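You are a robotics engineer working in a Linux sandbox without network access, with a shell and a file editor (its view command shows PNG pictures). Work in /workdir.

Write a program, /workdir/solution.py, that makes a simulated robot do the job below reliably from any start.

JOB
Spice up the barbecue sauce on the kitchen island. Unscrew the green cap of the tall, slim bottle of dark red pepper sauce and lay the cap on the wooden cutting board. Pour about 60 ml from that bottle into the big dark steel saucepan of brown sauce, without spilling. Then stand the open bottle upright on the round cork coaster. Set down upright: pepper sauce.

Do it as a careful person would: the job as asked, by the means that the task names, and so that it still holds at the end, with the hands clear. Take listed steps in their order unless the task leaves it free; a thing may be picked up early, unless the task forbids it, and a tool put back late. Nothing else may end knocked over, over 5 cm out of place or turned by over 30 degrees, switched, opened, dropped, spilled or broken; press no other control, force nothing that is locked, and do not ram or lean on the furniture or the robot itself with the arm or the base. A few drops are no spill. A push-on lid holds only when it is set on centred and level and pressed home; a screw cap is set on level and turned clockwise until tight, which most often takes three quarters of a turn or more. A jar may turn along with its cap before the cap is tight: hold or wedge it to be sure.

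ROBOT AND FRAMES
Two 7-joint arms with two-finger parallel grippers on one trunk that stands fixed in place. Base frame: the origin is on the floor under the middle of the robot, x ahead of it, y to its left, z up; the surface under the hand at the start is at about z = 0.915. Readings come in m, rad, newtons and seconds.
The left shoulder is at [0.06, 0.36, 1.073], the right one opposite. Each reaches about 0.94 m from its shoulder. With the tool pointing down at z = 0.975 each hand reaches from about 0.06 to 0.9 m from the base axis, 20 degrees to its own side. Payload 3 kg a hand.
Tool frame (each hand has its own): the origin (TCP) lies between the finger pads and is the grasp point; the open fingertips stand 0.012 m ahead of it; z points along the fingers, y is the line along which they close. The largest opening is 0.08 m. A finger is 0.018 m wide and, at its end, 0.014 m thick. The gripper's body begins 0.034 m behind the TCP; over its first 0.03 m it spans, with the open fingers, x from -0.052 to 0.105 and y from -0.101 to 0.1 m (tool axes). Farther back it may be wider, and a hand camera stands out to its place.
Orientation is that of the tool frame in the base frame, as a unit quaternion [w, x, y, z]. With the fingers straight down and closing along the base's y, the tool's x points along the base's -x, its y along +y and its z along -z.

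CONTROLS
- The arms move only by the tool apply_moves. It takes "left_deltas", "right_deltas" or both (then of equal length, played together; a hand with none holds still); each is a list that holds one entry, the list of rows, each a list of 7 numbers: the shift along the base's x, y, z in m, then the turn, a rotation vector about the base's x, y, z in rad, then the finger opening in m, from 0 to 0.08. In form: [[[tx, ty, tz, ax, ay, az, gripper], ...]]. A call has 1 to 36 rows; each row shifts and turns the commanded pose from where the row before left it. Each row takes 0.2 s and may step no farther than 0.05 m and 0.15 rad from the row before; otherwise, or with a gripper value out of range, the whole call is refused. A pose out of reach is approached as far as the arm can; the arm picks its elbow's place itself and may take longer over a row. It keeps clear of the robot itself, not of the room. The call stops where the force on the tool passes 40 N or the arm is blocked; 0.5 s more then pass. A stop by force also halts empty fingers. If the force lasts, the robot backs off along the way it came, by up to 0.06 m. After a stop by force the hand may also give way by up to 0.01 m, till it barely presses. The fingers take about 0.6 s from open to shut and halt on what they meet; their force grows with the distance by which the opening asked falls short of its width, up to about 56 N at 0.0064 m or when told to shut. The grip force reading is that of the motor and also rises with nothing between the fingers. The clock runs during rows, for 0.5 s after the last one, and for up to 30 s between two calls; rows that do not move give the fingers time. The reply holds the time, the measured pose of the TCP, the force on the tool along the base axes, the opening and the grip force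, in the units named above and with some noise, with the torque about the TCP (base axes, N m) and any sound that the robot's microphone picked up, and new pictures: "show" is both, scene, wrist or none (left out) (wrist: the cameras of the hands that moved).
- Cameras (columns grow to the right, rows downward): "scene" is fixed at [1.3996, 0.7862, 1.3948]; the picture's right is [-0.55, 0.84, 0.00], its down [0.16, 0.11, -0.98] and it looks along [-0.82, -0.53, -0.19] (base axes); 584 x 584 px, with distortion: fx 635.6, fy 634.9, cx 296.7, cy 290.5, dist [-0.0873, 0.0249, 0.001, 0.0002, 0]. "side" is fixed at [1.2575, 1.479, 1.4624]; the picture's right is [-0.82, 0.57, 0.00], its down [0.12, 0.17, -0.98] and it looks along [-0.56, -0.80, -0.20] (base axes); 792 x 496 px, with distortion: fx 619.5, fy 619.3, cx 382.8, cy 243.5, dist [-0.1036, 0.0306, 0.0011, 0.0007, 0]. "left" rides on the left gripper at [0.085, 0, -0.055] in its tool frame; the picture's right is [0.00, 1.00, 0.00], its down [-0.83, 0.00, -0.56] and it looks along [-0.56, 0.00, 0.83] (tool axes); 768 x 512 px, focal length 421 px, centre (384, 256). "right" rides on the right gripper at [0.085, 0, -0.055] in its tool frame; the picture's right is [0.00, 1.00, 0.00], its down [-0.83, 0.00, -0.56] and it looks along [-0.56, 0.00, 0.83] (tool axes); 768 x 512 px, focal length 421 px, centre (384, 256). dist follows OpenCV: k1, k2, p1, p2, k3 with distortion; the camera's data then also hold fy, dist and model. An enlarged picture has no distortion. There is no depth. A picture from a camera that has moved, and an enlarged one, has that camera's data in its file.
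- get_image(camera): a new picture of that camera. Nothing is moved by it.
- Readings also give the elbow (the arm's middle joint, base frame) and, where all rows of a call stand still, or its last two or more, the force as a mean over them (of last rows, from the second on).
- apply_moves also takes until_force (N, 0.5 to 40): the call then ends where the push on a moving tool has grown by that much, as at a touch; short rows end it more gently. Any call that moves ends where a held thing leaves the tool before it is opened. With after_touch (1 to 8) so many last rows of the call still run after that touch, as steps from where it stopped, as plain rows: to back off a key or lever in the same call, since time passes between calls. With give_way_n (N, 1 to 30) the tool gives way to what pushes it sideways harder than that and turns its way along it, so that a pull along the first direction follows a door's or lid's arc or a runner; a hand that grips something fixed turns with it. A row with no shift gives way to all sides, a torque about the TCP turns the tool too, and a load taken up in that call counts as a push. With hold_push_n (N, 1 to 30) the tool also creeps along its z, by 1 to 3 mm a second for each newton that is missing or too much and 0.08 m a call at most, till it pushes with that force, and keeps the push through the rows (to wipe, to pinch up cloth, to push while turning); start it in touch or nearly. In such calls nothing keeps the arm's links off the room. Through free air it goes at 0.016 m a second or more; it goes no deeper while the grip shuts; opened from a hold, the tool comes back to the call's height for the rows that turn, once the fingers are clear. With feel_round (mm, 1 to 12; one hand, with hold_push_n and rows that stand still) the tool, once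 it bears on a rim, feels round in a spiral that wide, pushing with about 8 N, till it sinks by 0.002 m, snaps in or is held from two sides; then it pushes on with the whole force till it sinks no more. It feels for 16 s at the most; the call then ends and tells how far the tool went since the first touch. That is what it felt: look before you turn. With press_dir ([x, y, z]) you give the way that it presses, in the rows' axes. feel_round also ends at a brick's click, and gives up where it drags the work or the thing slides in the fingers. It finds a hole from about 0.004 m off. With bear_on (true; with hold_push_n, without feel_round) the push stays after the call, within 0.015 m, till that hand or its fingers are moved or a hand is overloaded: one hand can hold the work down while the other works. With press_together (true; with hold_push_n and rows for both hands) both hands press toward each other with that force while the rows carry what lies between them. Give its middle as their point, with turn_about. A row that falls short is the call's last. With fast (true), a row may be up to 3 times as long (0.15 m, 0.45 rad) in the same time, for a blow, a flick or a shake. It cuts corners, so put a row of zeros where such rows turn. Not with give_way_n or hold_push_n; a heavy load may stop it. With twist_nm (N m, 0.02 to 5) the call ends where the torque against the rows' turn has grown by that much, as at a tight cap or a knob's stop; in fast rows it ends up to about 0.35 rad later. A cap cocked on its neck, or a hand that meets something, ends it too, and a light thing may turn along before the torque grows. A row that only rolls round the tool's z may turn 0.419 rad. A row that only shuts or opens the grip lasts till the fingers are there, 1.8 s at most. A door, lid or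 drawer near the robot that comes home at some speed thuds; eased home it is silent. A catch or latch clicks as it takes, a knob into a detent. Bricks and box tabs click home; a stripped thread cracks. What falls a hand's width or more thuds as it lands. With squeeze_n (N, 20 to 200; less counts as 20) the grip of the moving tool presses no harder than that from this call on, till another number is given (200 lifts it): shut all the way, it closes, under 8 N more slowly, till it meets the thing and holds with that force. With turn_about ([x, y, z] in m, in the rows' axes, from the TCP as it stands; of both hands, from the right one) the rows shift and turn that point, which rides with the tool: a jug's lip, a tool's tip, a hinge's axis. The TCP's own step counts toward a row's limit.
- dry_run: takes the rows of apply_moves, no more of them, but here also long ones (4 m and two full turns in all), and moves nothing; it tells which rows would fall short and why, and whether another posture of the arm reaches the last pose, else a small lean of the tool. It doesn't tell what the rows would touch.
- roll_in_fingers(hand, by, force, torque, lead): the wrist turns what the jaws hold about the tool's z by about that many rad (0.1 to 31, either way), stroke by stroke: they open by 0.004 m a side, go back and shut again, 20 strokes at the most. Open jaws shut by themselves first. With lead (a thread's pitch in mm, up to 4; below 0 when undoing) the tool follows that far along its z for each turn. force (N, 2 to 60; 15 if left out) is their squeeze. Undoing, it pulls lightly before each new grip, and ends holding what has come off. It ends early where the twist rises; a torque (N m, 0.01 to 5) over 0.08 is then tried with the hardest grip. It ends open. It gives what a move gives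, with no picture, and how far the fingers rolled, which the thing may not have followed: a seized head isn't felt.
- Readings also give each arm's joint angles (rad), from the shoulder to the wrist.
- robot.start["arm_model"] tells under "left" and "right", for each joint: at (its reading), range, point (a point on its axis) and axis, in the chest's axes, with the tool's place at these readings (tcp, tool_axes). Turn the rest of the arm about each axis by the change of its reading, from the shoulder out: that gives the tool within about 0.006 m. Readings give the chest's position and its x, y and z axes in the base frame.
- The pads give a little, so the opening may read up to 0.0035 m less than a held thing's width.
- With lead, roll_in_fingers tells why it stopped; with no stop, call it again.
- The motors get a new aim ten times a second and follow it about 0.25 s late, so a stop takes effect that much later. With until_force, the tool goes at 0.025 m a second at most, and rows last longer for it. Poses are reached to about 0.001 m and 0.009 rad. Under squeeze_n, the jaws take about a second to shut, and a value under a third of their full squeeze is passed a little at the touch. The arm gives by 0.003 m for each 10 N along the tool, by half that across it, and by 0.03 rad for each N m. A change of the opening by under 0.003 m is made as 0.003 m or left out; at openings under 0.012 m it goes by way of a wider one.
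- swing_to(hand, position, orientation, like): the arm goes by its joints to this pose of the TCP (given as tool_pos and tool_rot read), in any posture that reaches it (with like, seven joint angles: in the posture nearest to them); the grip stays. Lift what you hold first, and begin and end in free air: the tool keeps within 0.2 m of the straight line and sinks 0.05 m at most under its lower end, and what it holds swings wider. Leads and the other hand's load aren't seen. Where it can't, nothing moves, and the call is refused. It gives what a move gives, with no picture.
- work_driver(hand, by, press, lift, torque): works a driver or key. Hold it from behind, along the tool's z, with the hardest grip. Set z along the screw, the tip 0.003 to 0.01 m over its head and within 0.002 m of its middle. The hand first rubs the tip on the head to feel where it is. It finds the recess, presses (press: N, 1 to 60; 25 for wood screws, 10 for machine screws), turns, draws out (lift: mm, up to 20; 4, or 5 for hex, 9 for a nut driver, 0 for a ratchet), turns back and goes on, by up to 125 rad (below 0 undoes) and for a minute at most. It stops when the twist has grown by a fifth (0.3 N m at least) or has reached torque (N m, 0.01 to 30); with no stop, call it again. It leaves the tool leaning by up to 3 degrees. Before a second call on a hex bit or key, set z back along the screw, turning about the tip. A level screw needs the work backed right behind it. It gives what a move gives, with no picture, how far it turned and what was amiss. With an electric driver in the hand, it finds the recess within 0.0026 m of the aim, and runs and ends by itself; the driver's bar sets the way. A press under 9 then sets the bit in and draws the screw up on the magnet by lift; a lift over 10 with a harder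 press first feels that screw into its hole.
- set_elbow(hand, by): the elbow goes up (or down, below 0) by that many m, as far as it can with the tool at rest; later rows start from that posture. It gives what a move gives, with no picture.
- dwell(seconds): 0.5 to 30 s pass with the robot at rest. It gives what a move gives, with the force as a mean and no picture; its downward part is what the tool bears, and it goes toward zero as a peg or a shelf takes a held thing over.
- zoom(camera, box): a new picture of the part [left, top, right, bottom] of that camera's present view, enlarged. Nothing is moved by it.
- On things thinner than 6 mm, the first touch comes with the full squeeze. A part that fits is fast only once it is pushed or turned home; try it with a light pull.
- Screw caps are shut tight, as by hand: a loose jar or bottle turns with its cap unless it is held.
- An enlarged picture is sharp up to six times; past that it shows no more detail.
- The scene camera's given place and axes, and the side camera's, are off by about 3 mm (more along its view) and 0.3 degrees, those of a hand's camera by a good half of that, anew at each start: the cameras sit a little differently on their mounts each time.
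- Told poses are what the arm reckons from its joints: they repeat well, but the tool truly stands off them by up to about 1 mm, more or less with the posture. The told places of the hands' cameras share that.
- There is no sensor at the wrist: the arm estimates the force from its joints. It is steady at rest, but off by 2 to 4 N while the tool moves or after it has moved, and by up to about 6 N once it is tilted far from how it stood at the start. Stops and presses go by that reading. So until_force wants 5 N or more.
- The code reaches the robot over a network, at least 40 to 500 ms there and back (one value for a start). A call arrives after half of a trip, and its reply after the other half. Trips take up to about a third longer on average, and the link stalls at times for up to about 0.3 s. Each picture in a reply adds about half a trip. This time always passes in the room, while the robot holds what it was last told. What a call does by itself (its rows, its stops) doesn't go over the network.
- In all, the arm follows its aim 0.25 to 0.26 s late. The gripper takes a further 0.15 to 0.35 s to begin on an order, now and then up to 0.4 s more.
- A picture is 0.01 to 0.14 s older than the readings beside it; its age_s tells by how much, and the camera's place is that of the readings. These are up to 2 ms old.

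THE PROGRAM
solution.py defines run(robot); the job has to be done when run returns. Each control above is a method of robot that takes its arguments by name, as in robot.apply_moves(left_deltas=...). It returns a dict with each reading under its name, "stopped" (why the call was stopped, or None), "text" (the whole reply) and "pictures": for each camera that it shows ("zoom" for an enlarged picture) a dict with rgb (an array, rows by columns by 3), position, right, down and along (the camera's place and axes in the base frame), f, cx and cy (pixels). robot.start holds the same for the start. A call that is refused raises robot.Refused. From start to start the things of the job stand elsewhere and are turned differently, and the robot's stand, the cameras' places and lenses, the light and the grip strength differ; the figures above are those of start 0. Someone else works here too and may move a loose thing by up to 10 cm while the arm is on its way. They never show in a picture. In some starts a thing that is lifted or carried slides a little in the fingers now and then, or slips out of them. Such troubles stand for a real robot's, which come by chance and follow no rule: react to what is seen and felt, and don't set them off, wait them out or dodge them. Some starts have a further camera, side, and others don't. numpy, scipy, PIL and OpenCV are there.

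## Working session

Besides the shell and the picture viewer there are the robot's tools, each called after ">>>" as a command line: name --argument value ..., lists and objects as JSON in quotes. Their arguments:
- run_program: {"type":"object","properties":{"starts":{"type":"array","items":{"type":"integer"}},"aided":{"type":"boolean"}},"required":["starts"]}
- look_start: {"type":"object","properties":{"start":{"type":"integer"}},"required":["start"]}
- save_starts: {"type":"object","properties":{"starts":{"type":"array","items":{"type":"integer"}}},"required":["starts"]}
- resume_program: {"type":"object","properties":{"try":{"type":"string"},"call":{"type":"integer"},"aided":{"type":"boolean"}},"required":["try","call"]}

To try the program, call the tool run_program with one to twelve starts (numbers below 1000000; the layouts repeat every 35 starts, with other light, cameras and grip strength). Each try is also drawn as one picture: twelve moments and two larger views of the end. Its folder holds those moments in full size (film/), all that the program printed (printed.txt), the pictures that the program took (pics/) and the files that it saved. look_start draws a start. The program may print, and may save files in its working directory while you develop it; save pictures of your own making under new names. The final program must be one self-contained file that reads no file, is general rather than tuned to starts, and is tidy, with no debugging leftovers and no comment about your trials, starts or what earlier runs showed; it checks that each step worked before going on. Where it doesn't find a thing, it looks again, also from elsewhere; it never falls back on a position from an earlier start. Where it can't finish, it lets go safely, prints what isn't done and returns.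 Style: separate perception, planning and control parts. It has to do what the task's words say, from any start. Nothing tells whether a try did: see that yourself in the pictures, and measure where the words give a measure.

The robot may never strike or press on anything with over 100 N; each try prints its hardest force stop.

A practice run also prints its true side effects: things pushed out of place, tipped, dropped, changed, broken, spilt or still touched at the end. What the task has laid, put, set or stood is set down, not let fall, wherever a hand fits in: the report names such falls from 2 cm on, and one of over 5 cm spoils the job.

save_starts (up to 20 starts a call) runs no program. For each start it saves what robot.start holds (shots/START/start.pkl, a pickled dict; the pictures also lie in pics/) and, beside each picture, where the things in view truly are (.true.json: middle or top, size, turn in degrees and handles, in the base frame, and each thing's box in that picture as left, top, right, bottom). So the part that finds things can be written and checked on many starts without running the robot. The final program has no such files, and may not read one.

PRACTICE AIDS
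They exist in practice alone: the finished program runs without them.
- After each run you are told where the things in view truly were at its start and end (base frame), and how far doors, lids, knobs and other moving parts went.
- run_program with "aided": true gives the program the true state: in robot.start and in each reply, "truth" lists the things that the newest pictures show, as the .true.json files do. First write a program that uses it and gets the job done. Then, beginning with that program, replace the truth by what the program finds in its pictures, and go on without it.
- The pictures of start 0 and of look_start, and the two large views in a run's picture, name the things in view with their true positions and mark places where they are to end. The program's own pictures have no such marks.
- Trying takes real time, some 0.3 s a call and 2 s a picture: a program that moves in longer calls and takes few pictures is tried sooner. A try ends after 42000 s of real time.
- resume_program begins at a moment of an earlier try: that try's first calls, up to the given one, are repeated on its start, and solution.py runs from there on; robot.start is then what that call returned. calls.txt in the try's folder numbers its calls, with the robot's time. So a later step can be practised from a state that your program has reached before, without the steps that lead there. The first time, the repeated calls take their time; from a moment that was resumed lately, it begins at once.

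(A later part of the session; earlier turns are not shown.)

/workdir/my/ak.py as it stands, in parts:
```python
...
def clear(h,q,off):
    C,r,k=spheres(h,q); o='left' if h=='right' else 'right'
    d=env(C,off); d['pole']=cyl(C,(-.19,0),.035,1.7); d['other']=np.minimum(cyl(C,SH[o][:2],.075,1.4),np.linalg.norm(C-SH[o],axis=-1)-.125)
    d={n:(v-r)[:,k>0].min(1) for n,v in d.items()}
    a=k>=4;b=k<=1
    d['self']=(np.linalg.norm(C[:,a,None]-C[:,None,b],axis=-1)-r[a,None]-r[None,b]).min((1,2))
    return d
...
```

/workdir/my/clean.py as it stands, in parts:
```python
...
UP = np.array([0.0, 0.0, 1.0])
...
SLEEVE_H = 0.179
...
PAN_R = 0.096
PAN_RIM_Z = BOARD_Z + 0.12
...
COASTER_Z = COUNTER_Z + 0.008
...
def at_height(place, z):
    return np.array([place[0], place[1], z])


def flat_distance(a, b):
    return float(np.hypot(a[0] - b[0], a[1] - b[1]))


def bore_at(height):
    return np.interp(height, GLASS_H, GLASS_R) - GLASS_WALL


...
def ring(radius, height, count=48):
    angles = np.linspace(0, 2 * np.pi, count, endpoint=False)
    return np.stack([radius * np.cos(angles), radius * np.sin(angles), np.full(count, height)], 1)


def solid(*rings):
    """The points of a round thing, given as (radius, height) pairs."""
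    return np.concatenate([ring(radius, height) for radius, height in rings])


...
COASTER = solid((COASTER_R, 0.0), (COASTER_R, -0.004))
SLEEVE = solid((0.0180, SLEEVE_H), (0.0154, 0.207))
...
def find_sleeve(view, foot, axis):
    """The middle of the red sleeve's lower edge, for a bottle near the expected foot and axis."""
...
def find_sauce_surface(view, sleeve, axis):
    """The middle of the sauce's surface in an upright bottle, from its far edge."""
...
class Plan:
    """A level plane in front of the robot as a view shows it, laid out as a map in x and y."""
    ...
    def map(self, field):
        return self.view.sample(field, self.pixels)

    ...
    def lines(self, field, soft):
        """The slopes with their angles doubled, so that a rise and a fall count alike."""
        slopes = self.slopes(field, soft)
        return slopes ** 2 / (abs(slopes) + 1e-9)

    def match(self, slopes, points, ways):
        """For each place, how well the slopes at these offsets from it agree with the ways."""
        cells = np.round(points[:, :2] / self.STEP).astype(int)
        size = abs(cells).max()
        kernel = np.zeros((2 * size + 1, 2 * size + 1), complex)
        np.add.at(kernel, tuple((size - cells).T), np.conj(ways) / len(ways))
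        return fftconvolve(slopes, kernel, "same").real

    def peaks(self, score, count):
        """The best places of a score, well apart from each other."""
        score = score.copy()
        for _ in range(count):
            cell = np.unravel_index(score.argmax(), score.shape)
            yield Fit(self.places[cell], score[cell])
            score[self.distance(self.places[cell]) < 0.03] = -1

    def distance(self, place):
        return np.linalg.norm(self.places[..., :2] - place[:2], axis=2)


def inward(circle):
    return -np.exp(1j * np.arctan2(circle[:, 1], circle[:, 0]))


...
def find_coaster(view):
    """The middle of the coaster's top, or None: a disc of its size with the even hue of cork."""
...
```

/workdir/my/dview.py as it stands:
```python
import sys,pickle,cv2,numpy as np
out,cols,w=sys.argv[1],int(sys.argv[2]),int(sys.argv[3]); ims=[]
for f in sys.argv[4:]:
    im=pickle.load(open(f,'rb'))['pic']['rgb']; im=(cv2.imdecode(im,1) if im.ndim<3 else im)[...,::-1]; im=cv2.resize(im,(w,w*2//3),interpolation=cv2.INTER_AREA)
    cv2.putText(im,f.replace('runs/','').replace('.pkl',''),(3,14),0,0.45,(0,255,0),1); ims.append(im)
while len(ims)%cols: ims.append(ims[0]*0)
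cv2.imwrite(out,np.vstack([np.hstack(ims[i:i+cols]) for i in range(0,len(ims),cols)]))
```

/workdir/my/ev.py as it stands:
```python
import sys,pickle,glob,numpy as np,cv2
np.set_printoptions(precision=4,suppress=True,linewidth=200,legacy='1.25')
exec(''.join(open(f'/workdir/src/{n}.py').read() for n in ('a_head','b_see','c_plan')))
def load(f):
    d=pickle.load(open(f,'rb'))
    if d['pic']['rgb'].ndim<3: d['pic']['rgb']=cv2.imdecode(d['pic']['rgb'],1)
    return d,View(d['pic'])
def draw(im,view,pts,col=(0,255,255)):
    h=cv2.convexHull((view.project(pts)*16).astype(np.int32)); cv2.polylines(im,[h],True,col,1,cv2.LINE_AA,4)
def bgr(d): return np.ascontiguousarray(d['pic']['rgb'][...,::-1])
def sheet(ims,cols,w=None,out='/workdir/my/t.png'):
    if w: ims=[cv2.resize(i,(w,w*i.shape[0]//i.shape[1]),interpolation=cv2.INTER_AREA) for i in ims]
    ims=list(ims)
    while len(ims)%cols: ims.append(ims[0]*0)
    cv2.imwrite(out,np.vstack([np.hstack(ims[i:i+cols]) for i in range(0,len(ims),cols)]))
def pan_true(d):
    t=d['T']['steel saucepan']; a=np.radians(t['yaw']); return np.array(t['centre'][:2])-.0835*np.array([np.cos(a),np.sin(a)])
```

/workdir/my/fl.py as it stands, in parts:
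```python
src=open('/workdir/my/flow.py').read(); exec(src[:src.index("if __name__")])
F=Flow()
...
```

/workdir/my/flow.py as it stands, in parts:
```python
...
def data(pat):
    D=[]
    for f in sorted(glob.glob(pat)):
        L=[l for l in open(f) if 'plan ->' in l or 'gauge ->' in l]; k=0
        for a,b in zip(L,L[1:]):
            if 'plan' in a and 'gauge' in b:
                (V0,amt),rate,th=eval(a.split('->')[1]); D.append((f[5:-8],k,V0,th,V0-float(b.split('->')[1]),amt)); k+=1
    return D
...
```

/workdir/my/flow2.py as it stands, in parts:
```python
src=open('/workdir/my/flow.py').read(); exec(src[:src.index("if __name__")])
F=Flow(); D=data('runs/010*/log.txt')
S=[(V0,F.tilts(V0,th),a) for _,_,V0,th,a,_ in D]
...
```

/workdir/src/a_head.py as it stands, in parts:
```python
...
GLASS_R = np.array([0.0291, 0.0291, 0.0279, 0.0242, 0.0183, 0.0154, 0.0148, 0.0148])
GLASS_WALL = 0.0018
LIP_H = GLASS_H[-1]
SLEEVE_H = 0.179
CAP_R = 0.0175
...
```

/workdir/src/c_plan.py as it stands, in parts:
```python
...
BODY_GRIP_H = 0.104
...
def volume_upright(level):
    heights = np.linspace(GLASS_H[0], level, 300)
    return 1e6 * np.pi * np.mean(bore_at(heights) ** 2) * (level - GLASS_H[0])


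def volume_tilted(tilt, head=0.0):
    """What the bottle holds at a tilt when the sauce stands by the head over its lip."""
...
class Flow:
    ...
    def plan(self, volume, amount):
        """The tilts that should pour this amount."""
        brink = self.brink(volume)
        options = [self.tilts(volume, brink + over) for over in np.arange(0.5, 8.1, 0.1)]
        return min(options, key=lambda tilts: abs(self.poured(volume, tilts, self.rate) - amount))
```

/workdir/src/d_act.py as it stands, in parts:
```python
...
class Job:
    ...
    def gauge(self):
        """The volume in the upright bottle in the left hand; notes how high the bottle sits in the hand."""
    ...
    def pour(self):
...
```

View /workdir/my/t.png

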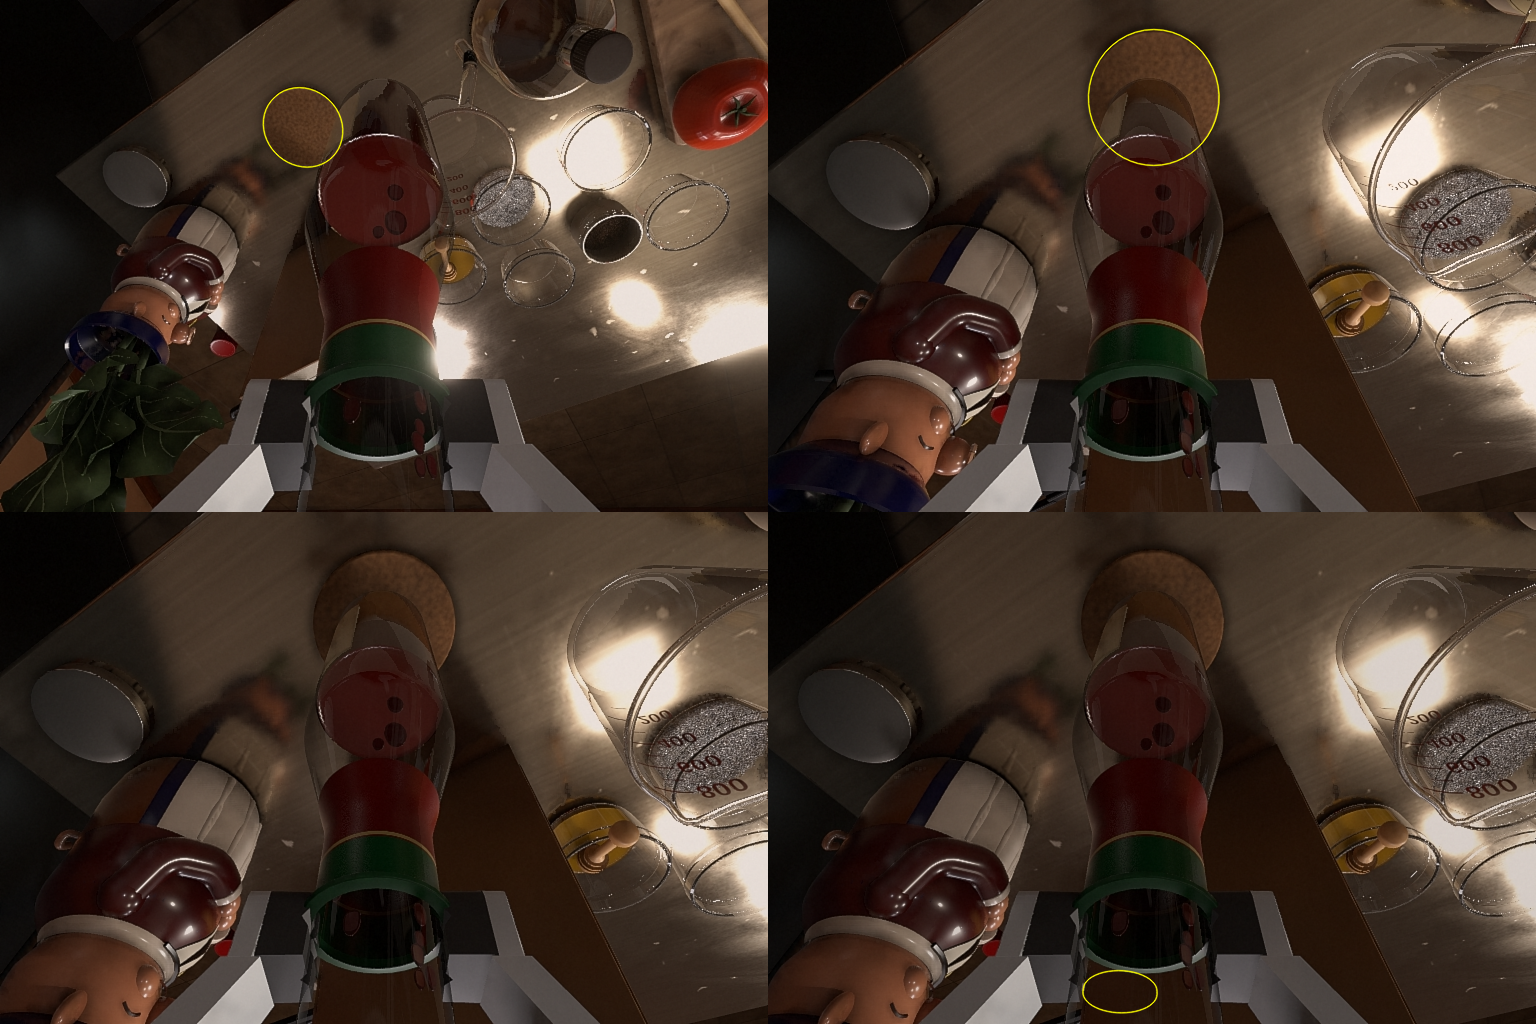

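```bash
cd /workdir && cat > my/t12.py <<'E'
exec(open('/workdir/my/ev.py').read())
rng=np.random.default_rng(0)
_f=fit_outlines; sup=[]
def fit_outlines(*a,**k):
    r=_f(*a,**k); sup.append((r.values,round(float(r.support),2))); return r
def follow(v,near): return _f(v,[(v.pink+v.yellow,COASTER)],shifted,near,[.01,.01,1e-4],(10,5,3),least=.09)
for f in sorted(glob.glob('runs/0*/d_*stand*')+glob.glob('runs/01*/d_*survey*')):
    if 'start10' in f and 33<int(f.split('d_')[1][:2])<43: continue
    d,v=load(f)
    if d['cam']!='right': continue
    c=at_height(d['T']['cork coaster']['centre'],COASTER_Z); sup.clear(); r=find_coaster(v)
    t=[s for p,s in sup if flat_distance(p,c)<.01]; fa=[s for p,s in sup if flat_distance(p,c)>=.01]
    g=follow(v,c+[.004,-.003,0]); bad=[]
    for k in range(12):
        a=rng.uniform(0,7); p=c+rng.uniform(.03,.1)*np.array([np.cos(a),np.sin(a),0]); b=follow(v,p)
        if flat_distance(b.values,p)<.015: bad.append(b.support)
    print(f[5:32],'z %.2f'%d['pose']['right'][0][2],'true',t,'false',fa,'| follow',np.round((g.values-c)[:2]*1e3),'%.2f'%g.support,'bad %.2f'%max(bad+[0]))
E
python my/t12.py
```

```text
010_start0/d_04_survey.pkl z 1.40 true [0.97] false [0.38] | follow [-3. -6.] 0.88 bad 0.11
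010_start1/d_04_survey.pkl z 1.40 true [0.87] false [] | follow [0. 1.] 0.84 bad 0.28
010_start1/d_33_stand_bottl z 1.40 true [] false [0.39] | follow [1. 2.] 0.52 bad 0.28
010_start1/d_34_stand_bottl z 1.19 true [0.63] false [] | follow [0. 2.] 0.73 bad 0.19
010_start1/d_35_stand_bottl z 1.19 true [0.58] false [0.14] | follow [0. 2.] 0.72 bad 0.23
010_start1/d_36_stand_bottl z 1.16 true [] false [] | follow [-0.  2.] 0.77 bad 0.41
010_start1/d_37_stand_bottl z 1.28 true [] false [0.1] | follow [0. 2.] 0.78 bad 0.19
010_start2/d_04_survey.pkl z 1.40 true [0.93] false [0.19, 0.41] | follow [3. 1.] 0.97 bad 0.20
010_start4/d_04_survey.pkl z 1.40 true [0.73] false [] | follow [-1. -1.] 0.80 bad 0.28
010_start5/d_04_survey.pkl z 1.40 true [1.0] false [0.39] | follow [-1. -1.] 0.98 bad 0.13
010_start5/d_37_stand_bottl z 1.40 true [0.67] false [] | follow [0. 1.] 0.69 bad 0.17
010_start5/d_38_stand_bottl z 1.19 true [0.62] false [0.11] | follow [-1.  1.] 0.69 bad 0.28
010_start5/d_39_stand_bottl z 1.19 true [0.62] false [0.08] | follow [-1.  1.] 0.68 bad 0.11
010_start5/d_40_stand_bottl z 1.16 true [0.53] false [0.12] | follow [-1.  1.] 0.69 bad 0.22
010_start5/d_41_stand_bottl z 1.28 true [0.66] false [0.29] | follow [-1.  1.] 0.72 bad 0.24
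010_start6/d_04_survey.pkl z 1.40 true [0.94] false [0.24] | follow [-3.  0.] 0.99 bad 0.13
011_start0/d_04_survey.pkl z 1.40 true [0.96] false [0.36] | follow [-3. -5.] 0.91 bad 0.12
011_start10/d_04_survey.pkl z 1.40 true [0.99] false [0.13, 0.22] | follow [ 1. -4.] 1.00 bad 0.13
011_start10/d_29_stand_bott z 1.40 true [0.76] false [] | follow [-2. -3.] 0.77 bad 0.19
011_start10/d_30_stand_bott z 1.20 true [0.63] false [0.32, 0.29] | follow [-2. -2.] 0.72 bad 0.48
011_start10/d_31_stand_bott z 1.17 true [] false [0.4] | follow [-2. -2.] 0.73 bad 0.13
011_start10/d_32_stand_bott z 1.40 true [0.73] false [] | follow [-1. -4.] 0.74 bad 0.33
011_start10/d_33_stand_bott z 1.20 true [0.66] false [0.31, 0.23, 0.27] | follow [-2. -2.] 0.78 bad 0.24
011_start10/d_43_stand_bott z 1.17 true [] false [0.42, 0.23] | follow [-2. -2.] 0.71 bad 0.21
011_start11/d_04_survey.pkl z 1.40 true [0.96] false [] | follow [0. 0.] 0.96 bad 0.11
011_start12/d_04_survey.pkl z 1.40 true [0.98] false [0.34] | follow [-1.  1.] 0.92 bad 0.14
011_start12/d_30_stand_bott z 1.40 true [0.78] false [] | follow [0. 2.] 0.77 bad 0.21
011_start12/d_31_stand_bott z 1.20 true [0.51] false [] | follow [-0.  2.] 0.69 bad 0.36
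011_start12/d_32_stand_bott z 1.17 true [0.57] false [] | follow [-0.  2.] 0.73 bad 0.20
011_start12/d_33_stand_bott z 1.28 true [0.69] false [0.27, 0.27] | follow [-0.  2.] 0.73 bad 0.32
011_start4/d_04_survey.pkl z 1.40 true [0.77] false [0.37] | follow [-1. -1.] 0.90 bad 0.20
011_start7/d_04_survey.pkl z 1.40 true [0.94] false [0.14] | follow [-1.  1.] 0.98 bad 0.17
011_start9/d_04_survey.pkl z 1.40 true [0.92] false [0.39] | follow [-1. -2.] 0.94 bad 0.14
011_start9/d_41_stand_bottl z 1.40 true [0.64] false [] | follow [-1.  0.] 0.71 bad 0.30
011_start9/d_42_stand_bottl z 1.20 true [0.52] false [0.46] | follow [-1.  0.] 0.72 bad 0.43
011_start9/d_43_stand_bottl z 1.17 true [0.56] false [] | follow [-2.  0.] 0.64 bad 0.19
011_start9/d_44_stand_bottl z 1.28 true [0.63] false [0.27, 0.24] | follow [-2.  0.] 0.72 bad 0.30
```

```bash
cd /workdir && cat > my/t13.py <<'E'
exec(open('/workdir/my/ev.py').read())
for run in sorted(glob.glob(sys.argv[1])):
    out=[]
    for f in sorted(glob.glob(run+'/d_*gauge*')):
        d,v=load(f); p,R=d['pose']['left']; ax=R[:,0]
        s=find_sleeve(v,p-BODY_GRIP_H*ax,ax); u=find_sauce_surface(v,s.values,ax)
        true=(np.array(d['T']['pepper sauce bottle']['centre'])-p)@ax-.1262+SLEEVE_H
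        sl=(s.values-p)@R*1e3; su=(u.values-p)@R*1e3
        out.append('%s sl %s e%.1f %.2f su %s %.2f V %.1f'%(f.split('/')[2][2:12],np.round(sl,1),sl[0]-true*1e3,s.support,np.round(su,1),u.support,volume_upright(SLEEVE_H-np.linalg.norm(s.values-u.values))))
    print(run); print('\n'.join(out))
E
python my/t13.py 'runs/011_start[04]'; python my/t13.py 'runs/011_start[79]'
```

```text
runs/011_start0
10_unscrew sl [75.7 -0.1  4.8] e1.2 0.84 su [43.6  0.4  1.1] 0.61 V 337.8
15_pour.ga sl [75.9 -0.3  3.9] e1.9 0.83 su [42.5  0.3  3. ] 0.89 V 335.4
18_pour.ga sl [75.9  0.1  2.6] e2.1 0.83 su [28.7  0.8  2.9] 0.84 V 303.8
21_pour.ga sl [75.4  0.   3.6] e1.0 0.87 su [21.3  0.4  3.1] 0.71 V 287.8
24_pour.ga sl [75.7  0.2  3. ] e2.0 0.83 su [20.4  0.4  3.4] 0.67 V 285.0
27_pour.ga sl [75.8  0.2  2.9] e1.7 0.80 su [20.2  0.7  2.9] 0.70 V 284.1
30_pour.ga sl [76.  -0.1  3.5] e1.4 0.83 su [20.6  0.3  2. ] 0.74 V 284.5
33_pour.ga sl [75.9  0.1  3.3] e1.8 0.87 su [19.3  0.7  2.1] 0.75 V 282.0
36_pour.ga sl [75.7  0.2  3.5] e1.7 0.87 su [17.9  0.6  2.2] 0.71 V 279.1
runs/011_start4
10_unscrew sl [75.9  2.3  5.4] e1.7 0.87 su [43.   2.4  2.6] 0.57 V 336.3
15_pour.ga sl [76.5  2.7  4.8] e2.4 0.83 su [42.5  2.6  4.4] 0.90 V 334.1
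18_pour.ga sl [70.6  2.4  5.6] e1.4 0.75 su [20.4  2.5  6.2] 0.69 V 296.8
21_pour.ga sl [71.1  2.2  5.3] e1.5 0.75 su [14.9  2.3  6. ] 0.68 V 282.7
24_pour.ga sl [64.4  2.5 11. ] e-1.5 0.69 su [10.7  2.3  4.4] 0.74 V 287.7
27_pour.ga sl [58.4  2.2 10.3] e-1.7 0.77 su [3.7 2.3 4.4] 0.61 V 285.5
30_pour.ga sl [58.1  2.5 10.6] e-1.7 0.77 su [2.  2.6 5.5] 0.72 V 282.6
33_pour.ga sl [53.1  2.9 10.4] e-1.6 0.74 su [-3.7  2.6  5.5] 0.62 V 280.9
36_pour.ga sl [53.3  2.8 10.5] e-2.1 0.78 su [-4.4  2.7  5.6] 0.65 V 278.9
runs/011_start7
10_unscrew sl [75.7  0.8  0.9] e3.4 0.84 su [32.9  0.4 -1.6] 0.67 V 314.2
15_pour.ga sl [76.  -0.4 -1.2] e4.3 0.79 su [32.  -0.  -0.8] 0.84 V 311.5
18_pour.ga sl [76.  -0.3 -0.7] e3.2 0.79 su [19.  -0.1 -1.8] 0.78 V 281.0
25_pour.ga sl [75.7 -0.4 -0.7] e3.3 0.83 su [ 9.7 -0.2  0.4] 0.81 V 259.8
32_pour.ga sl [76.  -0.2 -1.3] e3.3 0.79 su [10.2  0.  -1.2] 0.77 V 260.3
35_pour.ga sl [75.7 -0.5 -0.7] e3.6 0.79 su [ 9.1 -0.2 -1.1] 0.76 V 258.4
38_pour.ga sl [76.1 -0.1 -1.4] e3.8 0.79 su [ 9.4  0.1 -1.5] 0.73 V 258.3
41_pour.ga sl [75.9 -0.4 -0.7] e3.8 0.76 su [ 8.9  0.  -1.1] 0.78 V 257.6
44_pour.ga sl [76.1 -0.7 -1.1] e3.7 0.79 su [ 8.2 -0.4 -1. ] 0.81 V 255.4
runs/011_start9
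10_unscrew sl [74.4  0.6  1.6] e2.5 0.79 su [29.6  0.8 -0.2] 0.53 V 309.4
15_pour.ga sl [74.9  1.3  0.6] e2.8 0.78 su [28.9  0.9  1.1] 0.82 V 306.6
18_pour.ga sl [75.   1.4  1. ] e2.9 0.81 su [13.   0.8 -0.1] 0.81 V 269.3
21_pour.ga sl [74.6  1.6  1. ] e3.0 0.84 su [7.  0.9 0.3] 0.70 V 256.1
24_pour.ga sl [74.9  1.2  0.3] e3.2 0.78 su [5.1 0.7 0.2] 0.69 V 251.1
27_pour.ga sl [74.7  1.3  1.1] e3.2 0.81 su [4.6 0.8 0.5] 0.66 V 250.1
30_pour.ga sl [75.1  1.1  0.7] e3.2 0.78 su [5.  0.6 0.2] 0.64 V 250.2
33_pour.ga sl [74.8  1.1  0.7] e3.2 0.78 su [ 4.7  0.4 -0.2] 0.65 V 250.3
36_pour.ga sl [75.1  1.4  0.2] e3.2 0.78 su [2.8 0.9 0.4] 0.65 V 245.1
37_pass_to sl [74.3  1.4  2. ] e2.4 0.79 su [ 3.3  1.2 -0.2] 0.64 V 248.0
```

```bash
cd /workdir && cat > my/t14.py <<'E'
exec(open('/workdir/my/ev.py').read())
ims=[]
for f in ['runs/011_start4/d_%d_pour.gauge.pkl'%i for i in (15,21,24,36)]:
    d,v=load(f); p,R=d['pose']['left']; ax=R[:,0]; im=np.clip(bgr(d)*1.3,0,255).astype(np.uint8)
    s=find_sleeve(v,p-BODY_GRIP_H*ax,ax); u=find_sauce_surface(v,s.values,ax)
    draw(im,v,s.values+SLEEVE-SLEEVE_H*UP); draw(im,v,u.values+ring(bore_at(.12),0,96),(0,255,0)); ims.append(im)
sheet(ims,2)
E
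python my/t14.py
```

```text
(no output)
```

View /workdir/my/t.png

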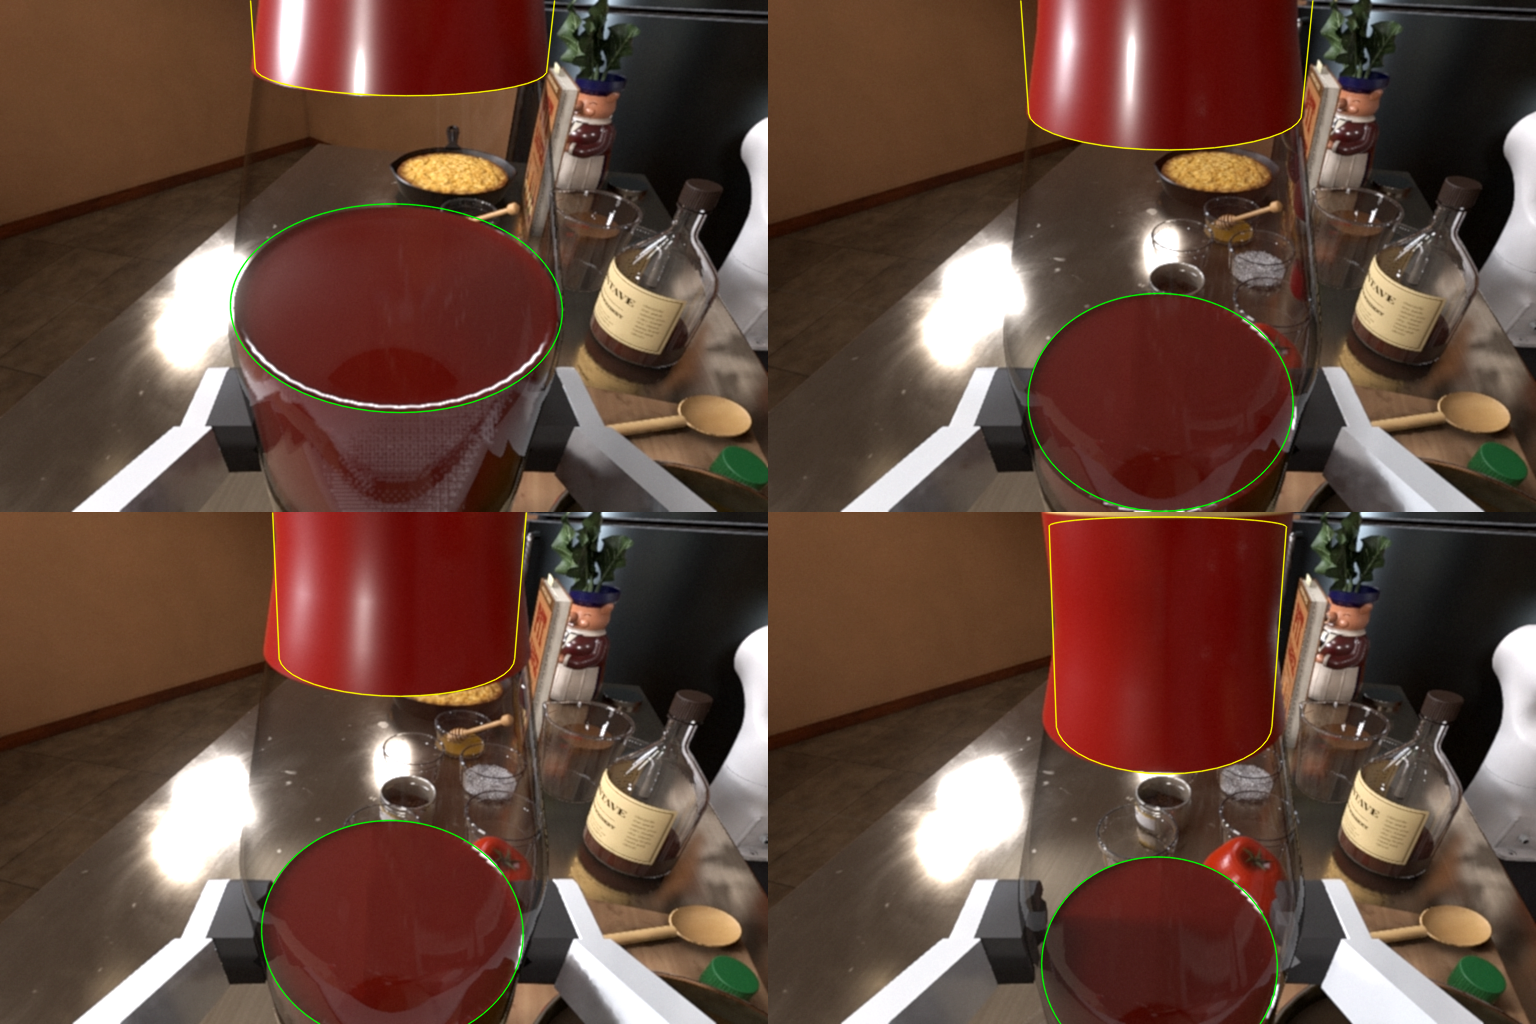

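```bash
cd /workdir && cat > my/t15.py <<'E'
exec(open('/workdir/my/ev.py').read())
SLEEVE = solid((0.0183, SLEEVE_H), (0.0183-.0019, SLEEVE_H+.006))
res={}
for run in sorted(glob.glob(sys.argv[1])):
    rows=[]
    for f in sorted(glob.glob(run+'/d_*pour.gauge*')):
        d,v=load(f); p,R=d['pose']['left']; ax=R[:,0]
        s=find_sleeve(v,p-BODY_GRIP_H*ax,ax); u=find_sauce_surface(v,s.values,ax)
        t=(np.array(d['T']['pepper sauce bottle']['centre'])-p)@R*1e3
        sl=(s.values-p)@R*1e3; su=(u.values-p)@R*1e3
        rows.append([t[0]-126.2+179,sl[0]-(t[0]-126.2+179),sl[2]-t[2],su[2]-t[2],s.support,u.support,volume_upright(SLEEVE_H-np.linalg.norm(s.values-u.values))])
    if not rows: continue
    a=np.array(rows); res[run]=a
    print(run[5:],'h',np.round(a[:,0]).astype(int),'ex',np.round(a[:,1],1),'ez',np.round(a[:,2],1),'su',np.round(a[:,3],1),'sup %.2f %.2f'%(a[:,4].min(),a[:,5].min()),np.round(a[:,6],1))
print(np.mean([a.mean(0) for a in res.values()],0))
pickle.dump(res,open('my/gauges.pkl','wb'))
E
python my/t15.py 'runs/01*'
```

```text
010_start1 h [77 76 77 77 77] ex [1.2 1.5 0.9 0.7 1.5] ez [1.4 1.4 2.1 2.  1.7] su [2.6 1.6 2.7 2.4 2.2] sup 0.88 0.76 [352.6 353.4 309.8 299.1 293.9]
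010_start2 h [79 76 72 72] ex [0.4 1.  0.6 1. ] ez [1.4 0.7 0.4 0.6] su [1.9 0.9 0.  1. ] sup 0.57 0.63 [277.9 279.  253.4 209.8]
010_start5 h [69 69 69 67] ex [2.3 1.4 1.9 2. ] ez [3.7 3.1 3.1 3.1] su [2.8 1.8 2.1 1.6] sup 0.60 0.66 [277.8 278.3 254.2 213.4]
011_start0 h [74 74 74 74 74 75 74 74] ex [2.3 2.3 1.4 2.1 1.9 1.7 2.  1.9] ez [2.4 2.1 1.4 2.  2.2 1.6 1.6 1.8] su [2.6 2.6 1.9 2.6 2.4 0.9 0.7 1. ] sup 0.58 0.67 [334.6 303.5 286.9 284.7 283.8 283.8 281.5 278.6]
011_start10 h [79 79 79 79] ex [-1.8 -1.8 -1.3 -1.6] ez [0.4 0.4 0.7 0.5] su [1.3 0.1 0.5 0.3] sup 0.91 0.65 [309.7 270.4 253.8 252.7]
011_start11 h [77 76 76 77 77 77 77 77] ex [ 0.2  0.5  0.3  0.1  0.1 -0.2 -0.  -0.3] ez [1.  0.8 1.7 1.3 1.9 1.5 1.6 1.1] su [1.6 0.2 1.2 0.7 1.3 1.  0.9 0.5] sup 0.82 0.74 [312.  284.1 266.2 263.4 260.2 258.6 257.4 256. ]
011_start12 h [73 72 69 65] ex [3.1 3.7 3.9 3.4] ez [1.6 1.4 1.1 2. ] su [2.3 2.5 1.8 2.6] sup 0.57 0.78 [352.3 311.9 297.1 295.1]
011_start4 h [74 69 70 66 60 60 55 55] ex [2.6 1.9 1.7 1.5 1.8 1.9 2.5 2. ] ez [2.3 1.1 1.8 1.7 1.3 2.3 1.4 1.6] su [2.5 2.4 2.8 1.4 0.9 2.6 1.9 2.2] sup 0.60 0.61 [333.5 295.8 282.1 281.5 278.1 275.  271.8 269.7]
011_start7 h [72 73 72 73 72 72 72 72] ex [4.3 3.4 3.5 3.3 3.8 3.8 3.9 3.7] ez [-0.4 -0.9 -0.6 -1.3 -0.7 -1.  -0.6 -0.8] su [-0.2 -1.7  0.7 -1.7 -0.9 -1.4 -1.1 -1.2] sup 0.57 0.76 [311.4 280.6 259.5 260.6 258.  258.2 257.4 255.8]
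011_start9 h [72 72 72 72 72 72 72 72] ex [3.  3.2 3.4 3.3 3.5 3.4 3.4 3.3] ez [-1.2 -0.8 -0.8 -0.6 -0.6 -0.4 -0.7 -1.1] su [-0.6 -1.4 -0.8 -0.9 -0.7 -0.7 -1.4 -0.7] sup 0.58 0.63 [306.2 268.7 255.3 251.2 249.6 249.8 249.8 244.8]
[ 72.6949   1.6766   1.1066   1.1203   0.6977   0.7582 279.3448]
```

```bash
cd /workdir && sed -i 's/^GLASS_WALL = 0.0018/GLASS_WALL = 0.0021/; s/^SLEEVE_H = 0.179/SLEEVE_H = 0.181/' src/a_head.py && sed -i 's/^SLEEVE = solid.*/SLEEVE = solid((0.0180, SLEEVE_H), (0.0162, SLEEVE_H + 0.006))/' src/b_see.py && sed -i '/^SLEEVE = solid/d; s/126.2+179/126.2+181/g' my/t15.py && python my/t15.py 'runs/01*' | tail -1
cat > my/flow3.py <<'E'
src=open('/workdir/my/flow.py').read(); exec(src[:src.index("TH=np")])
G=pickle.load(open('my/gauges.pkl','rb')); D=[]
def brink(V): return brentq(lambda t: volume_tilted(t)-V,30,110)
for k,(run,a) in enumerate(G.items()):
    th=[d[3] for d in data(run+'/log.txt')]; V=a[:,6][-len(th)-1:]
    for i,t in enumerate(th): D.append((k,i,V[i],t,V[i]-V[i+1],t-brink(V[i])))
D=np.array(D); K=len(G); k=D[:,0].astype(int); V,got,over=D[:,2],D[:,4],D[:,5]
def model(p,off): 
    o=over-p[1]-p[2]*(V-300)/100-off; return p[0]*(np.logaddexp(0,o/p[3])*p[3])
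for lam in (100,3):
    r=least_squares(lambda x:np.r_[model(x[:4],x[4:][k])-got,x[4:]*lam,(x[3]-.3)*3],np.r_[13,1.4,0,.3,np.zeros(K)])
    print(r.x,'rms',r.fun[:len(D)].std())
for d,e in zip(D,r.fun): print(list(G)[int(d[0])][5:],int(d[1]),'V %.0f th %.1f got %.1f over %.2f'%tuple(d[2:]),'res %.1f'%e)
E
python my/flow3.py
```

```text
[ 74.6949  -0.172    0.2952   0.2879   0.6993   0.7578 279.3316]
[13.062   1.5354 -0.0533  0.1494 -0.0038 -0.0006  0.0079  0.0205 -0.0182  0.0137 -0.0003 -0.0056 -0.0002 -0.0134] rms 2.8484736012732017
[13.7459  1.6031  0.2554  0.1573 -0.1958  0.1424  0.3847  0.2326 -0.4757  0.2598 -0.0657 -0.0712  0.0518 -0.2628] rms 1.698738515389189
010_start1 0 V 351 th 83.1 got 42.7 over 4.90 res 3.5
010_start1 1 V 309 th 83.0 got 10.3 over 2.01 res -2.2
010_start1 2 V 298 th 82.8 got 5.1 over 1.31 res -4.1
010_start2 0 V 279 th 86.0 got 24.8 over 3.69 res 2.8
010_start2 1 V 254 th 87.8 got 42.3 over 4.51 res -2.7
010_start5 0 V 278 th 86.0 got 23.3 over 3.69 res 0.9
010_start5 1 V 255 th 88.0 got 39.6 over 4.71 res -0.6
011_start0 0 V 335 th 83.8 got 32.5 over 4.30 res 0.2
011_start0 1 V 303 th 84.2 got 16.0 over 2.91 res -1.4
011_start0 2 V 287 th 83.9 got 2.2 over 1.88 res -0.1
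011_start0 3 V 284 th 83.7 got -0.6 over 1.60 res 1.1
011_start0 4 V 285 th 83.8 got 1.4 over 1.76 res -0.1
011_start0 5 V 284 th 84.1 got 2.2 over 1.99 res 1.0
011_start0 6 V 281 th 84.2 got 2.9 over 2.00 res 0.5
011_start10 0 V 309 th 84.8 got 38.0 over 3.81 res -1.4
011_start10 1 V 271 th 84.9 got 16.0 over 2.30 res 1.2
011_start10 2 V 255 th 84.2 got 1.1 over 0.91 res -0.2
011_start11 0 V 311 th 84.7 got 27.0 over 3.81 res -0.6
011_start11 1 V 284 th 85.2 got 17.3 over 3.10 res 0.3
011_start11 2 V 267 th 84.9 got 2.8 over 2.10 res 1.9
011_start11 3 V 264 th 84.7 got 3.1 over 1.81 res -1.3
011_start11 4 V 261 th 84.6 got 1.5 over 1.61 res -0.8
011_start11 5 V 259 th 84.7 got 1.2 over 1.62 res -0.4
011_start11 6 V 258 th 84.7 got 1.4 over 1.62 res -0.7
011_start12 0 V 350 th 83.1 got 39.8 over 4.78 res 3.0
011_start12 1 V 311 th 83.3 got 14.3 over 2.38 res -3.0
011_start12 2 V 296 th 82.6 got 2.1 over 1.00 res -2.0
011_start4 0 V 334 th 83.8 got 38.8 over 4.30 res -1.9
011_start4 1 V 295 th 84.1 got 13.4 over 2.47 res -0.3
011_start4 2 V 282 th 83.7 got 0.5 over 1.48 res 1.0
011_start4 3 V 281 th 84.0 got 3.4 over 1.76 res 0.8
011_start4 4 V 278 th 84.0 got 3.3 over 1.71 res 0.4
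011_start4 5 V 275 th 84.1 got 2.9 over 1.59 res -0.3
011_start4 6 V 272 th 84.2 got 2.0 over 1.65 res 1.2
011_start7 0 V 310 th 84.7 got 29.9 over 3.83 res -0.4
011_start7 1 V 280 th 85.1 got 20.5 over 2.90 res -2.7
011_start7 2 V 260 th 84.5 got -1.1 over 1.40 res 1.9
011_start7 3 V 261 th 84.5 got 2.6 over 1.53 res -1.2
011_start7 4 V 259 th 84.5 got -0.5 over 1.41 res 1.2
011_start7 5 V 259 th 84.7 got 1.0 over 1.63 res 1.0
011_start7 6 V 258 th 84.9 got 1.4 over 1.81 res 2.6
011_start9 0 V 305 th 85.0 got 36.3 over 3.81 res -2.6
011_start9 1 V 269 th 85.1 got 12.9 over 2.39 res 2.6
011_start9 2 V 256 th 84.8 got 4.0 over 1.59 res 1.2
011_start9 3 V 252 th 84.4 got 1.6 over 1.02 res -1.0
011_start9 4 V 250 th 84.3 got -0.7 over 0.90 res 1.0
011_start9 5 V 251 th 84.5 got 0.3 over 1.12 res 0.7
011_start9 6 V 251 th 84.7 got 4.5 over 1.31 res -2.2
```

```bash
cd /workdir && grep -B1 "None" runs/011*/log.txt | grep -v "^--" | cut -c1-110 | paste - - | awk '{print $1,$3,$5,$(NF-2),$NF}' | grep -v start10; grep -h "room_at\|find_board" runs/011*/log.txt | cut -c1-100; python my/dview.py my/t.png 3 520 runs/011_start7/d_{19,20,21,22,23,24}_* runs/011_start11/d_1{7,6}_* runs/011_start9/d_17*
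```

```text
runs/011_start12/log.txt- -> 0.346, find_pan None
runs/011_start7/log.txt- pic8 lift_bottle.grip_from_above find_green None
runs/011_start7/log.txt- pic19 pour.pour_portion.look_for_pan find_pan None
runs/011_start7/log.txt- pic20 pour.pour_portion.look_for_pan find_pan None
runs/011_start7/log.txt- pic22 pour.pour_portion find_pan None
runs/011_start7/log.txt- pic26 pour.pour_portion.look_for_pan find_pan None
runs/011_start7/log.txt- pic27 pour.pour_portion.look_for_pan find_pan None
runs/011_start7/log.txt- pic29 pour.pour_portion find_pan None
runs/011_start9/log.txt- pic8 lift_bottle.grip_from_above find_green None
runs/011_start9/log.txt- pic40 pass_to_right.grip_from_above find_green None
       find_board -> Board(middle=array([0.431, 0.295, 0.937]), yaw=0, support=0.45749035798501264)
       find_board -> Board(middle=array([0.437, 0.298, 0.937]), yaw=0, support=0.4854502663791963)
       find_board -> Board(middle=array([0.44 , 0.295, 0.937]), yaw=0, support=0.34922766702249713)
       room_at -> 0.035999998450279236
       find_board -> Board(middle=array([0.488, 0.346, 0.937]), yaw=0, support=0.4607633083831816)
       find_board -> Board(middle=array([0.488, 0.349, 0.937]), yaw=0, support=0.48577633153512334)
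       find_board -> Board(middle=array([0.488, 0.337, 0.937]), yaw=0, support=0.30495023222965306)
       room_at -> 0.035999998450279236
       find_board -> Board(middle=array([0.437, 0.298, 0.937]), yaw=0, support=0.4494984634564826)
       find_board -> Board(middle=array([0.437, 0.298, 0.937]), yaw=0, support=0.4773841390343411)
       find_board -> Board(middle=array([0.437, 0.298, 0.937]), yaw=0, support=0.37733153729634994)
       room_at -> 0.035999998450279236
       find_board -> Board(middle=array([0.437, 0.352, 0.937]), yaw=0, support=0.4339632808138135)
       find_board -> Board(middle=array([0.437, 0.352, 0.937]), yaw=0, support=0.4967570820089492)
       find_board -> Board(middle=array([0.437, 0.346, 0.937]), yaw=0, support=0.3543199037786834)
       find_board -> Board(middle=array([0.437, 0.346, 0.937]), yaw=0, support=0.35562367520064414)
       room_at -> 0.0360000008046627
       find_board -> Board(middle=array([0.431, 0.301, 0.937]), yaw=0, support=0.4576988471186749)
       find_board -> Board(middle=array([0.437, 0.301, 0.937]), yaw=0, support=0.48230658905037904)
       find_board -> Board(middle=array([0.44 , 0.298, 0.937]), yaw=0, support=0.3328081056439066)
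       room_at -> 0.0360000008046627
       find_board -> Board(middle=array([0.485, 0.349, 0.937]), yaw=0, support=0.47028197242911496)
       find_board -> Board(middle=array([0.485, 0.349, 0.937]), yaw=0, support=0.5260808515890898)
       find_board -> Board(middle=array([0.485, 0.346, 0.937]), yaw=0, support=0.3378761011281205)
       room_at -> 0.0330000008046627
       find_board -> Board(middle=array([0.584, 0.25 , 0.937]), yaw=0, support=0.4349527171790713)
       find_board -> Board(middle=array([0.437, 0.349, 0.937]), yaw=0, support=0.46828532354608454)
       find_board -> Board(middle=array([0.437, 0.349, 0.937]), yaw=0, support=0.5223320973042979)
       find_board -> Board(middle=array([0.44 , 0.346, 0.937]), yaw=0, support=0.34327006363106544)
       room_at -> 0.035999998450279236
```

View /workdir/my/t.png

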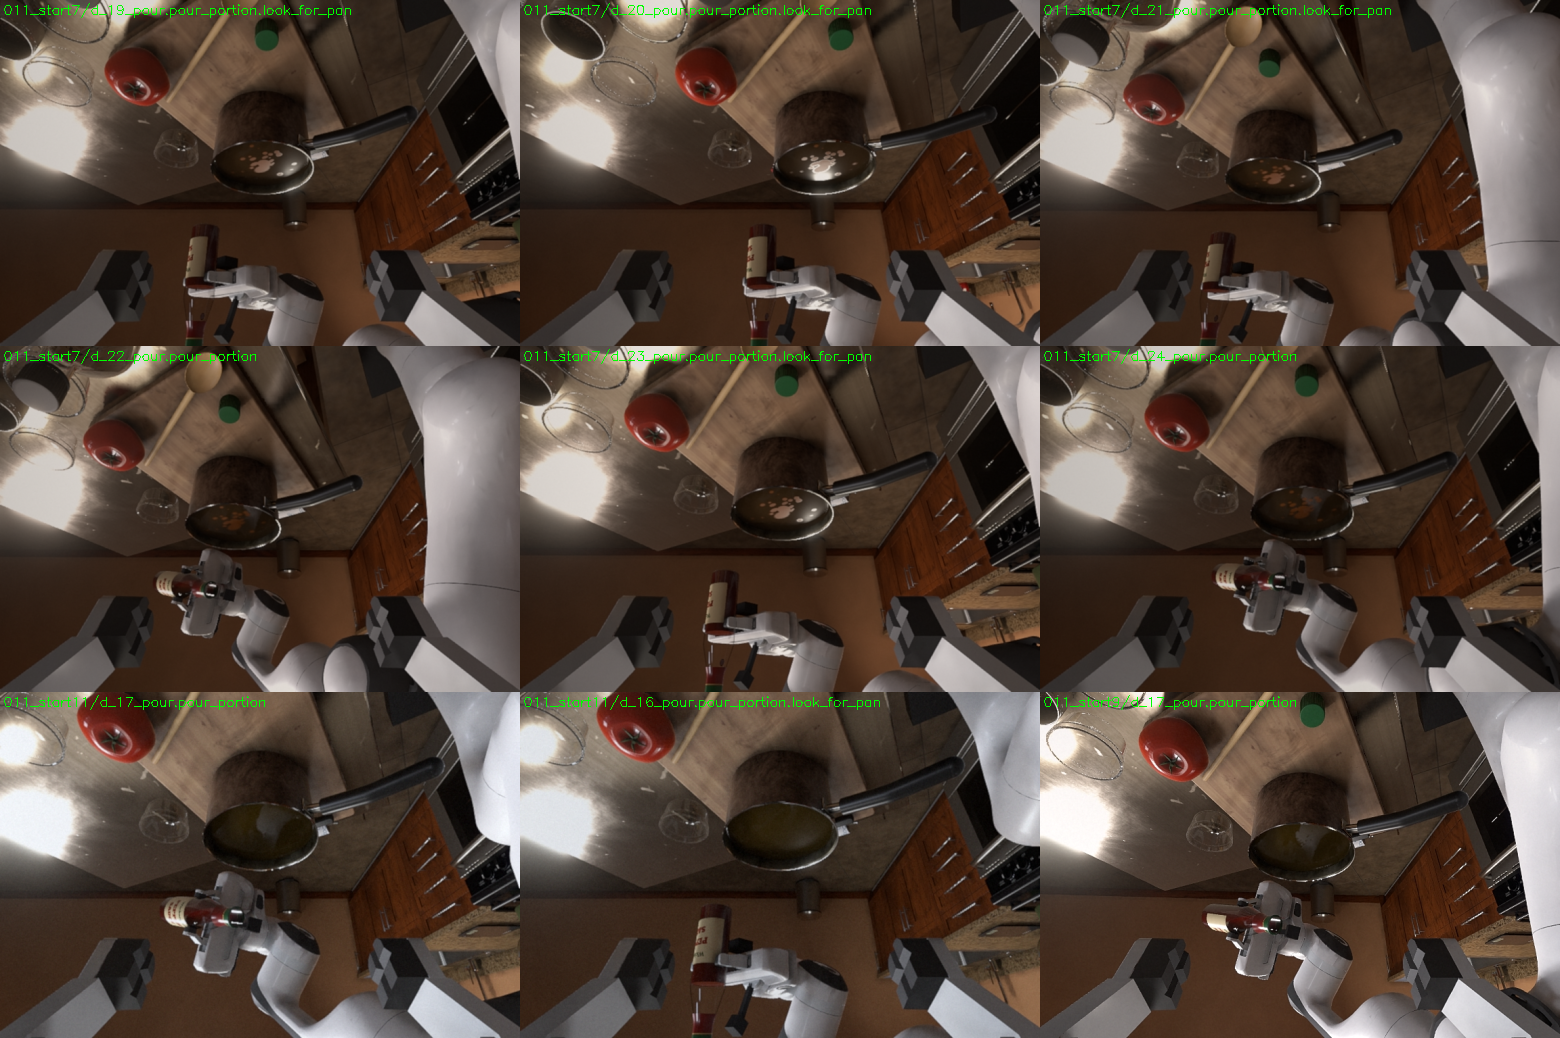

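```bash
cd /workdir && cat > my/t16.py <<'E'
exec(open('/workdir/my/ev.py').read())
for run in sorted(glob.glob(sys.argv[1])):
    out={}
    for f in sorted(glob.glob(run+'/d_*')):
        if 'gauge' in f or not any(k in f for k in ('pour','lay_cap','survey')): continue
        d,v=load(f); p=d['pose'][d['cam']][0]
        if p[2]<1.3 or ('survey' in f and d['cam']=='right'): continue
        t=np.append(pan_true(d),PAN_RIM_Z); plan=Plan(v,PAN_RIM_Z); c=ring(PAN_R,0,120)
        sc=plan.match(plan.lines(v.light,.05),c,inward(c)**2); D=plan.distance(t)
        pk=next(plan.peaks(sc*(D<.11),1)); other=(sc*(D>.02)*(D<.2)).max()
        sauce=(plan.map(v.yellow-v.pink)>.1)[D<PAN_R].mean()
        out.setdefault('survey' if 'survey' in f else 'lay' if 'lay' in f else 'pour',[]).append([pk.support,other,flat_distance(pk.values,t)*1e3,sauce])
    print(run[5:],' | '.join('%s n%d min %.2f other %.2f err %.0f sauce %.2f'%(k,len(a),np.min(a,0)[0],np.max(a,0)[1],np.max(a,0)[2],np.min(a,0)[3]) for k,a in out.items()))
E
python my/t16.py 'runs/01*'
```

```text
010_start0 survey n3 min 0.76 other 0.49 err 5 sauce 0.71 | lay n1 min 0.48 other 0.31 err 5 sauce 0.96
010_start1 survey n3 min 0.47 other 0.46 err 3 sauce 0.31 | lay n1 min 0.60 other 0.49 err 1 sauce 0.73 | pour n3 min 0.64 other 0.44 err 2 sauce 0.36
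010_start2 survey n3 min 0.74 other 0.48 err 3 sauce 0.80 | lay n1 min 0.57 other 0.33 err 8 sauce 0.89 | pour n2 min 0.73 other 0.49 err 8 sauce 0.38
010_start4 survey n3 min 0.74 other 0.48 err 5 sauce 0.76
010_start5 survey n3 min 0.78 other 0.51 err 6 sauce 0.60 | lay n1 min 0.48 other 0.26 err 9 sauce 0.90 | pour n2 min 0.70 other 0.51 err 9 sauce 0.32
010_start6 survey n3 min 0.78 other 0.47 err 2 sauce 0.97 | lay n1 min 0.42 other 0.26 err 2 sauce 0.95
011_start0 survey n3 min 0.76 other 0.48 err 5 sauce 0.71 | lay n1 min 0.50 other 0.31 err 5 sauce 0.96 | pour n15 min 0.65 other 0.31 err 6 sauce 0.51
011_start10 survey n3 min 0.78 other 0.49 err 3 sauce 0.87 | lay n1 min 0.63 other 0.31 err 2 sauce 0.81 | pour n7 min 0.65 other 0.44 err 7 sauce 0.28
011_start11 survey n3 min 0.76 other 0.46 err 4 sauce 0.74 | lay n1 min 0.45 other 0.32 err 2 sauce 0.95 | pour n15 min 0.64 other 0.33 err 5 sauce 0.38
011_start12 survey n3 min 0.79 other 0.48 err 2 sauce 0.88 | lay n2 min 0.42 other 0.29 err 5 sauce 0.92 | pour n7 min 0.65 other 0.44 err 5 sauce 0.41
011_start4 survey n3 min 0.74 other 0.49 err 3 sauce 0.76 | lay n1 min 0.45 other 0.27 err 5 sauce 0.94 | pour n15 min 0.66 other 0.30 err 4 sauce 0.40
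011_start7 survey n3 min 0.77 other 0.47 err 1 sauce 0.84 | lay n1 min 0.49 other 0.27 err 5 sauce 0.86 | pour n23 min 0.55 other 0.48 err 4 sauce 0.15
011_start8 survey n1 min 0.82 other 0.46 err 2 sauce 0.52
011_start9 survey n3 min 0.79 other 0.50 err 1 sauce 0.86 | lay n1 min 0.43 other 0.23 err 5 sauce 0.93 | pour n15 min 0.62 other 0.39 err 3 sauce 0.25
```

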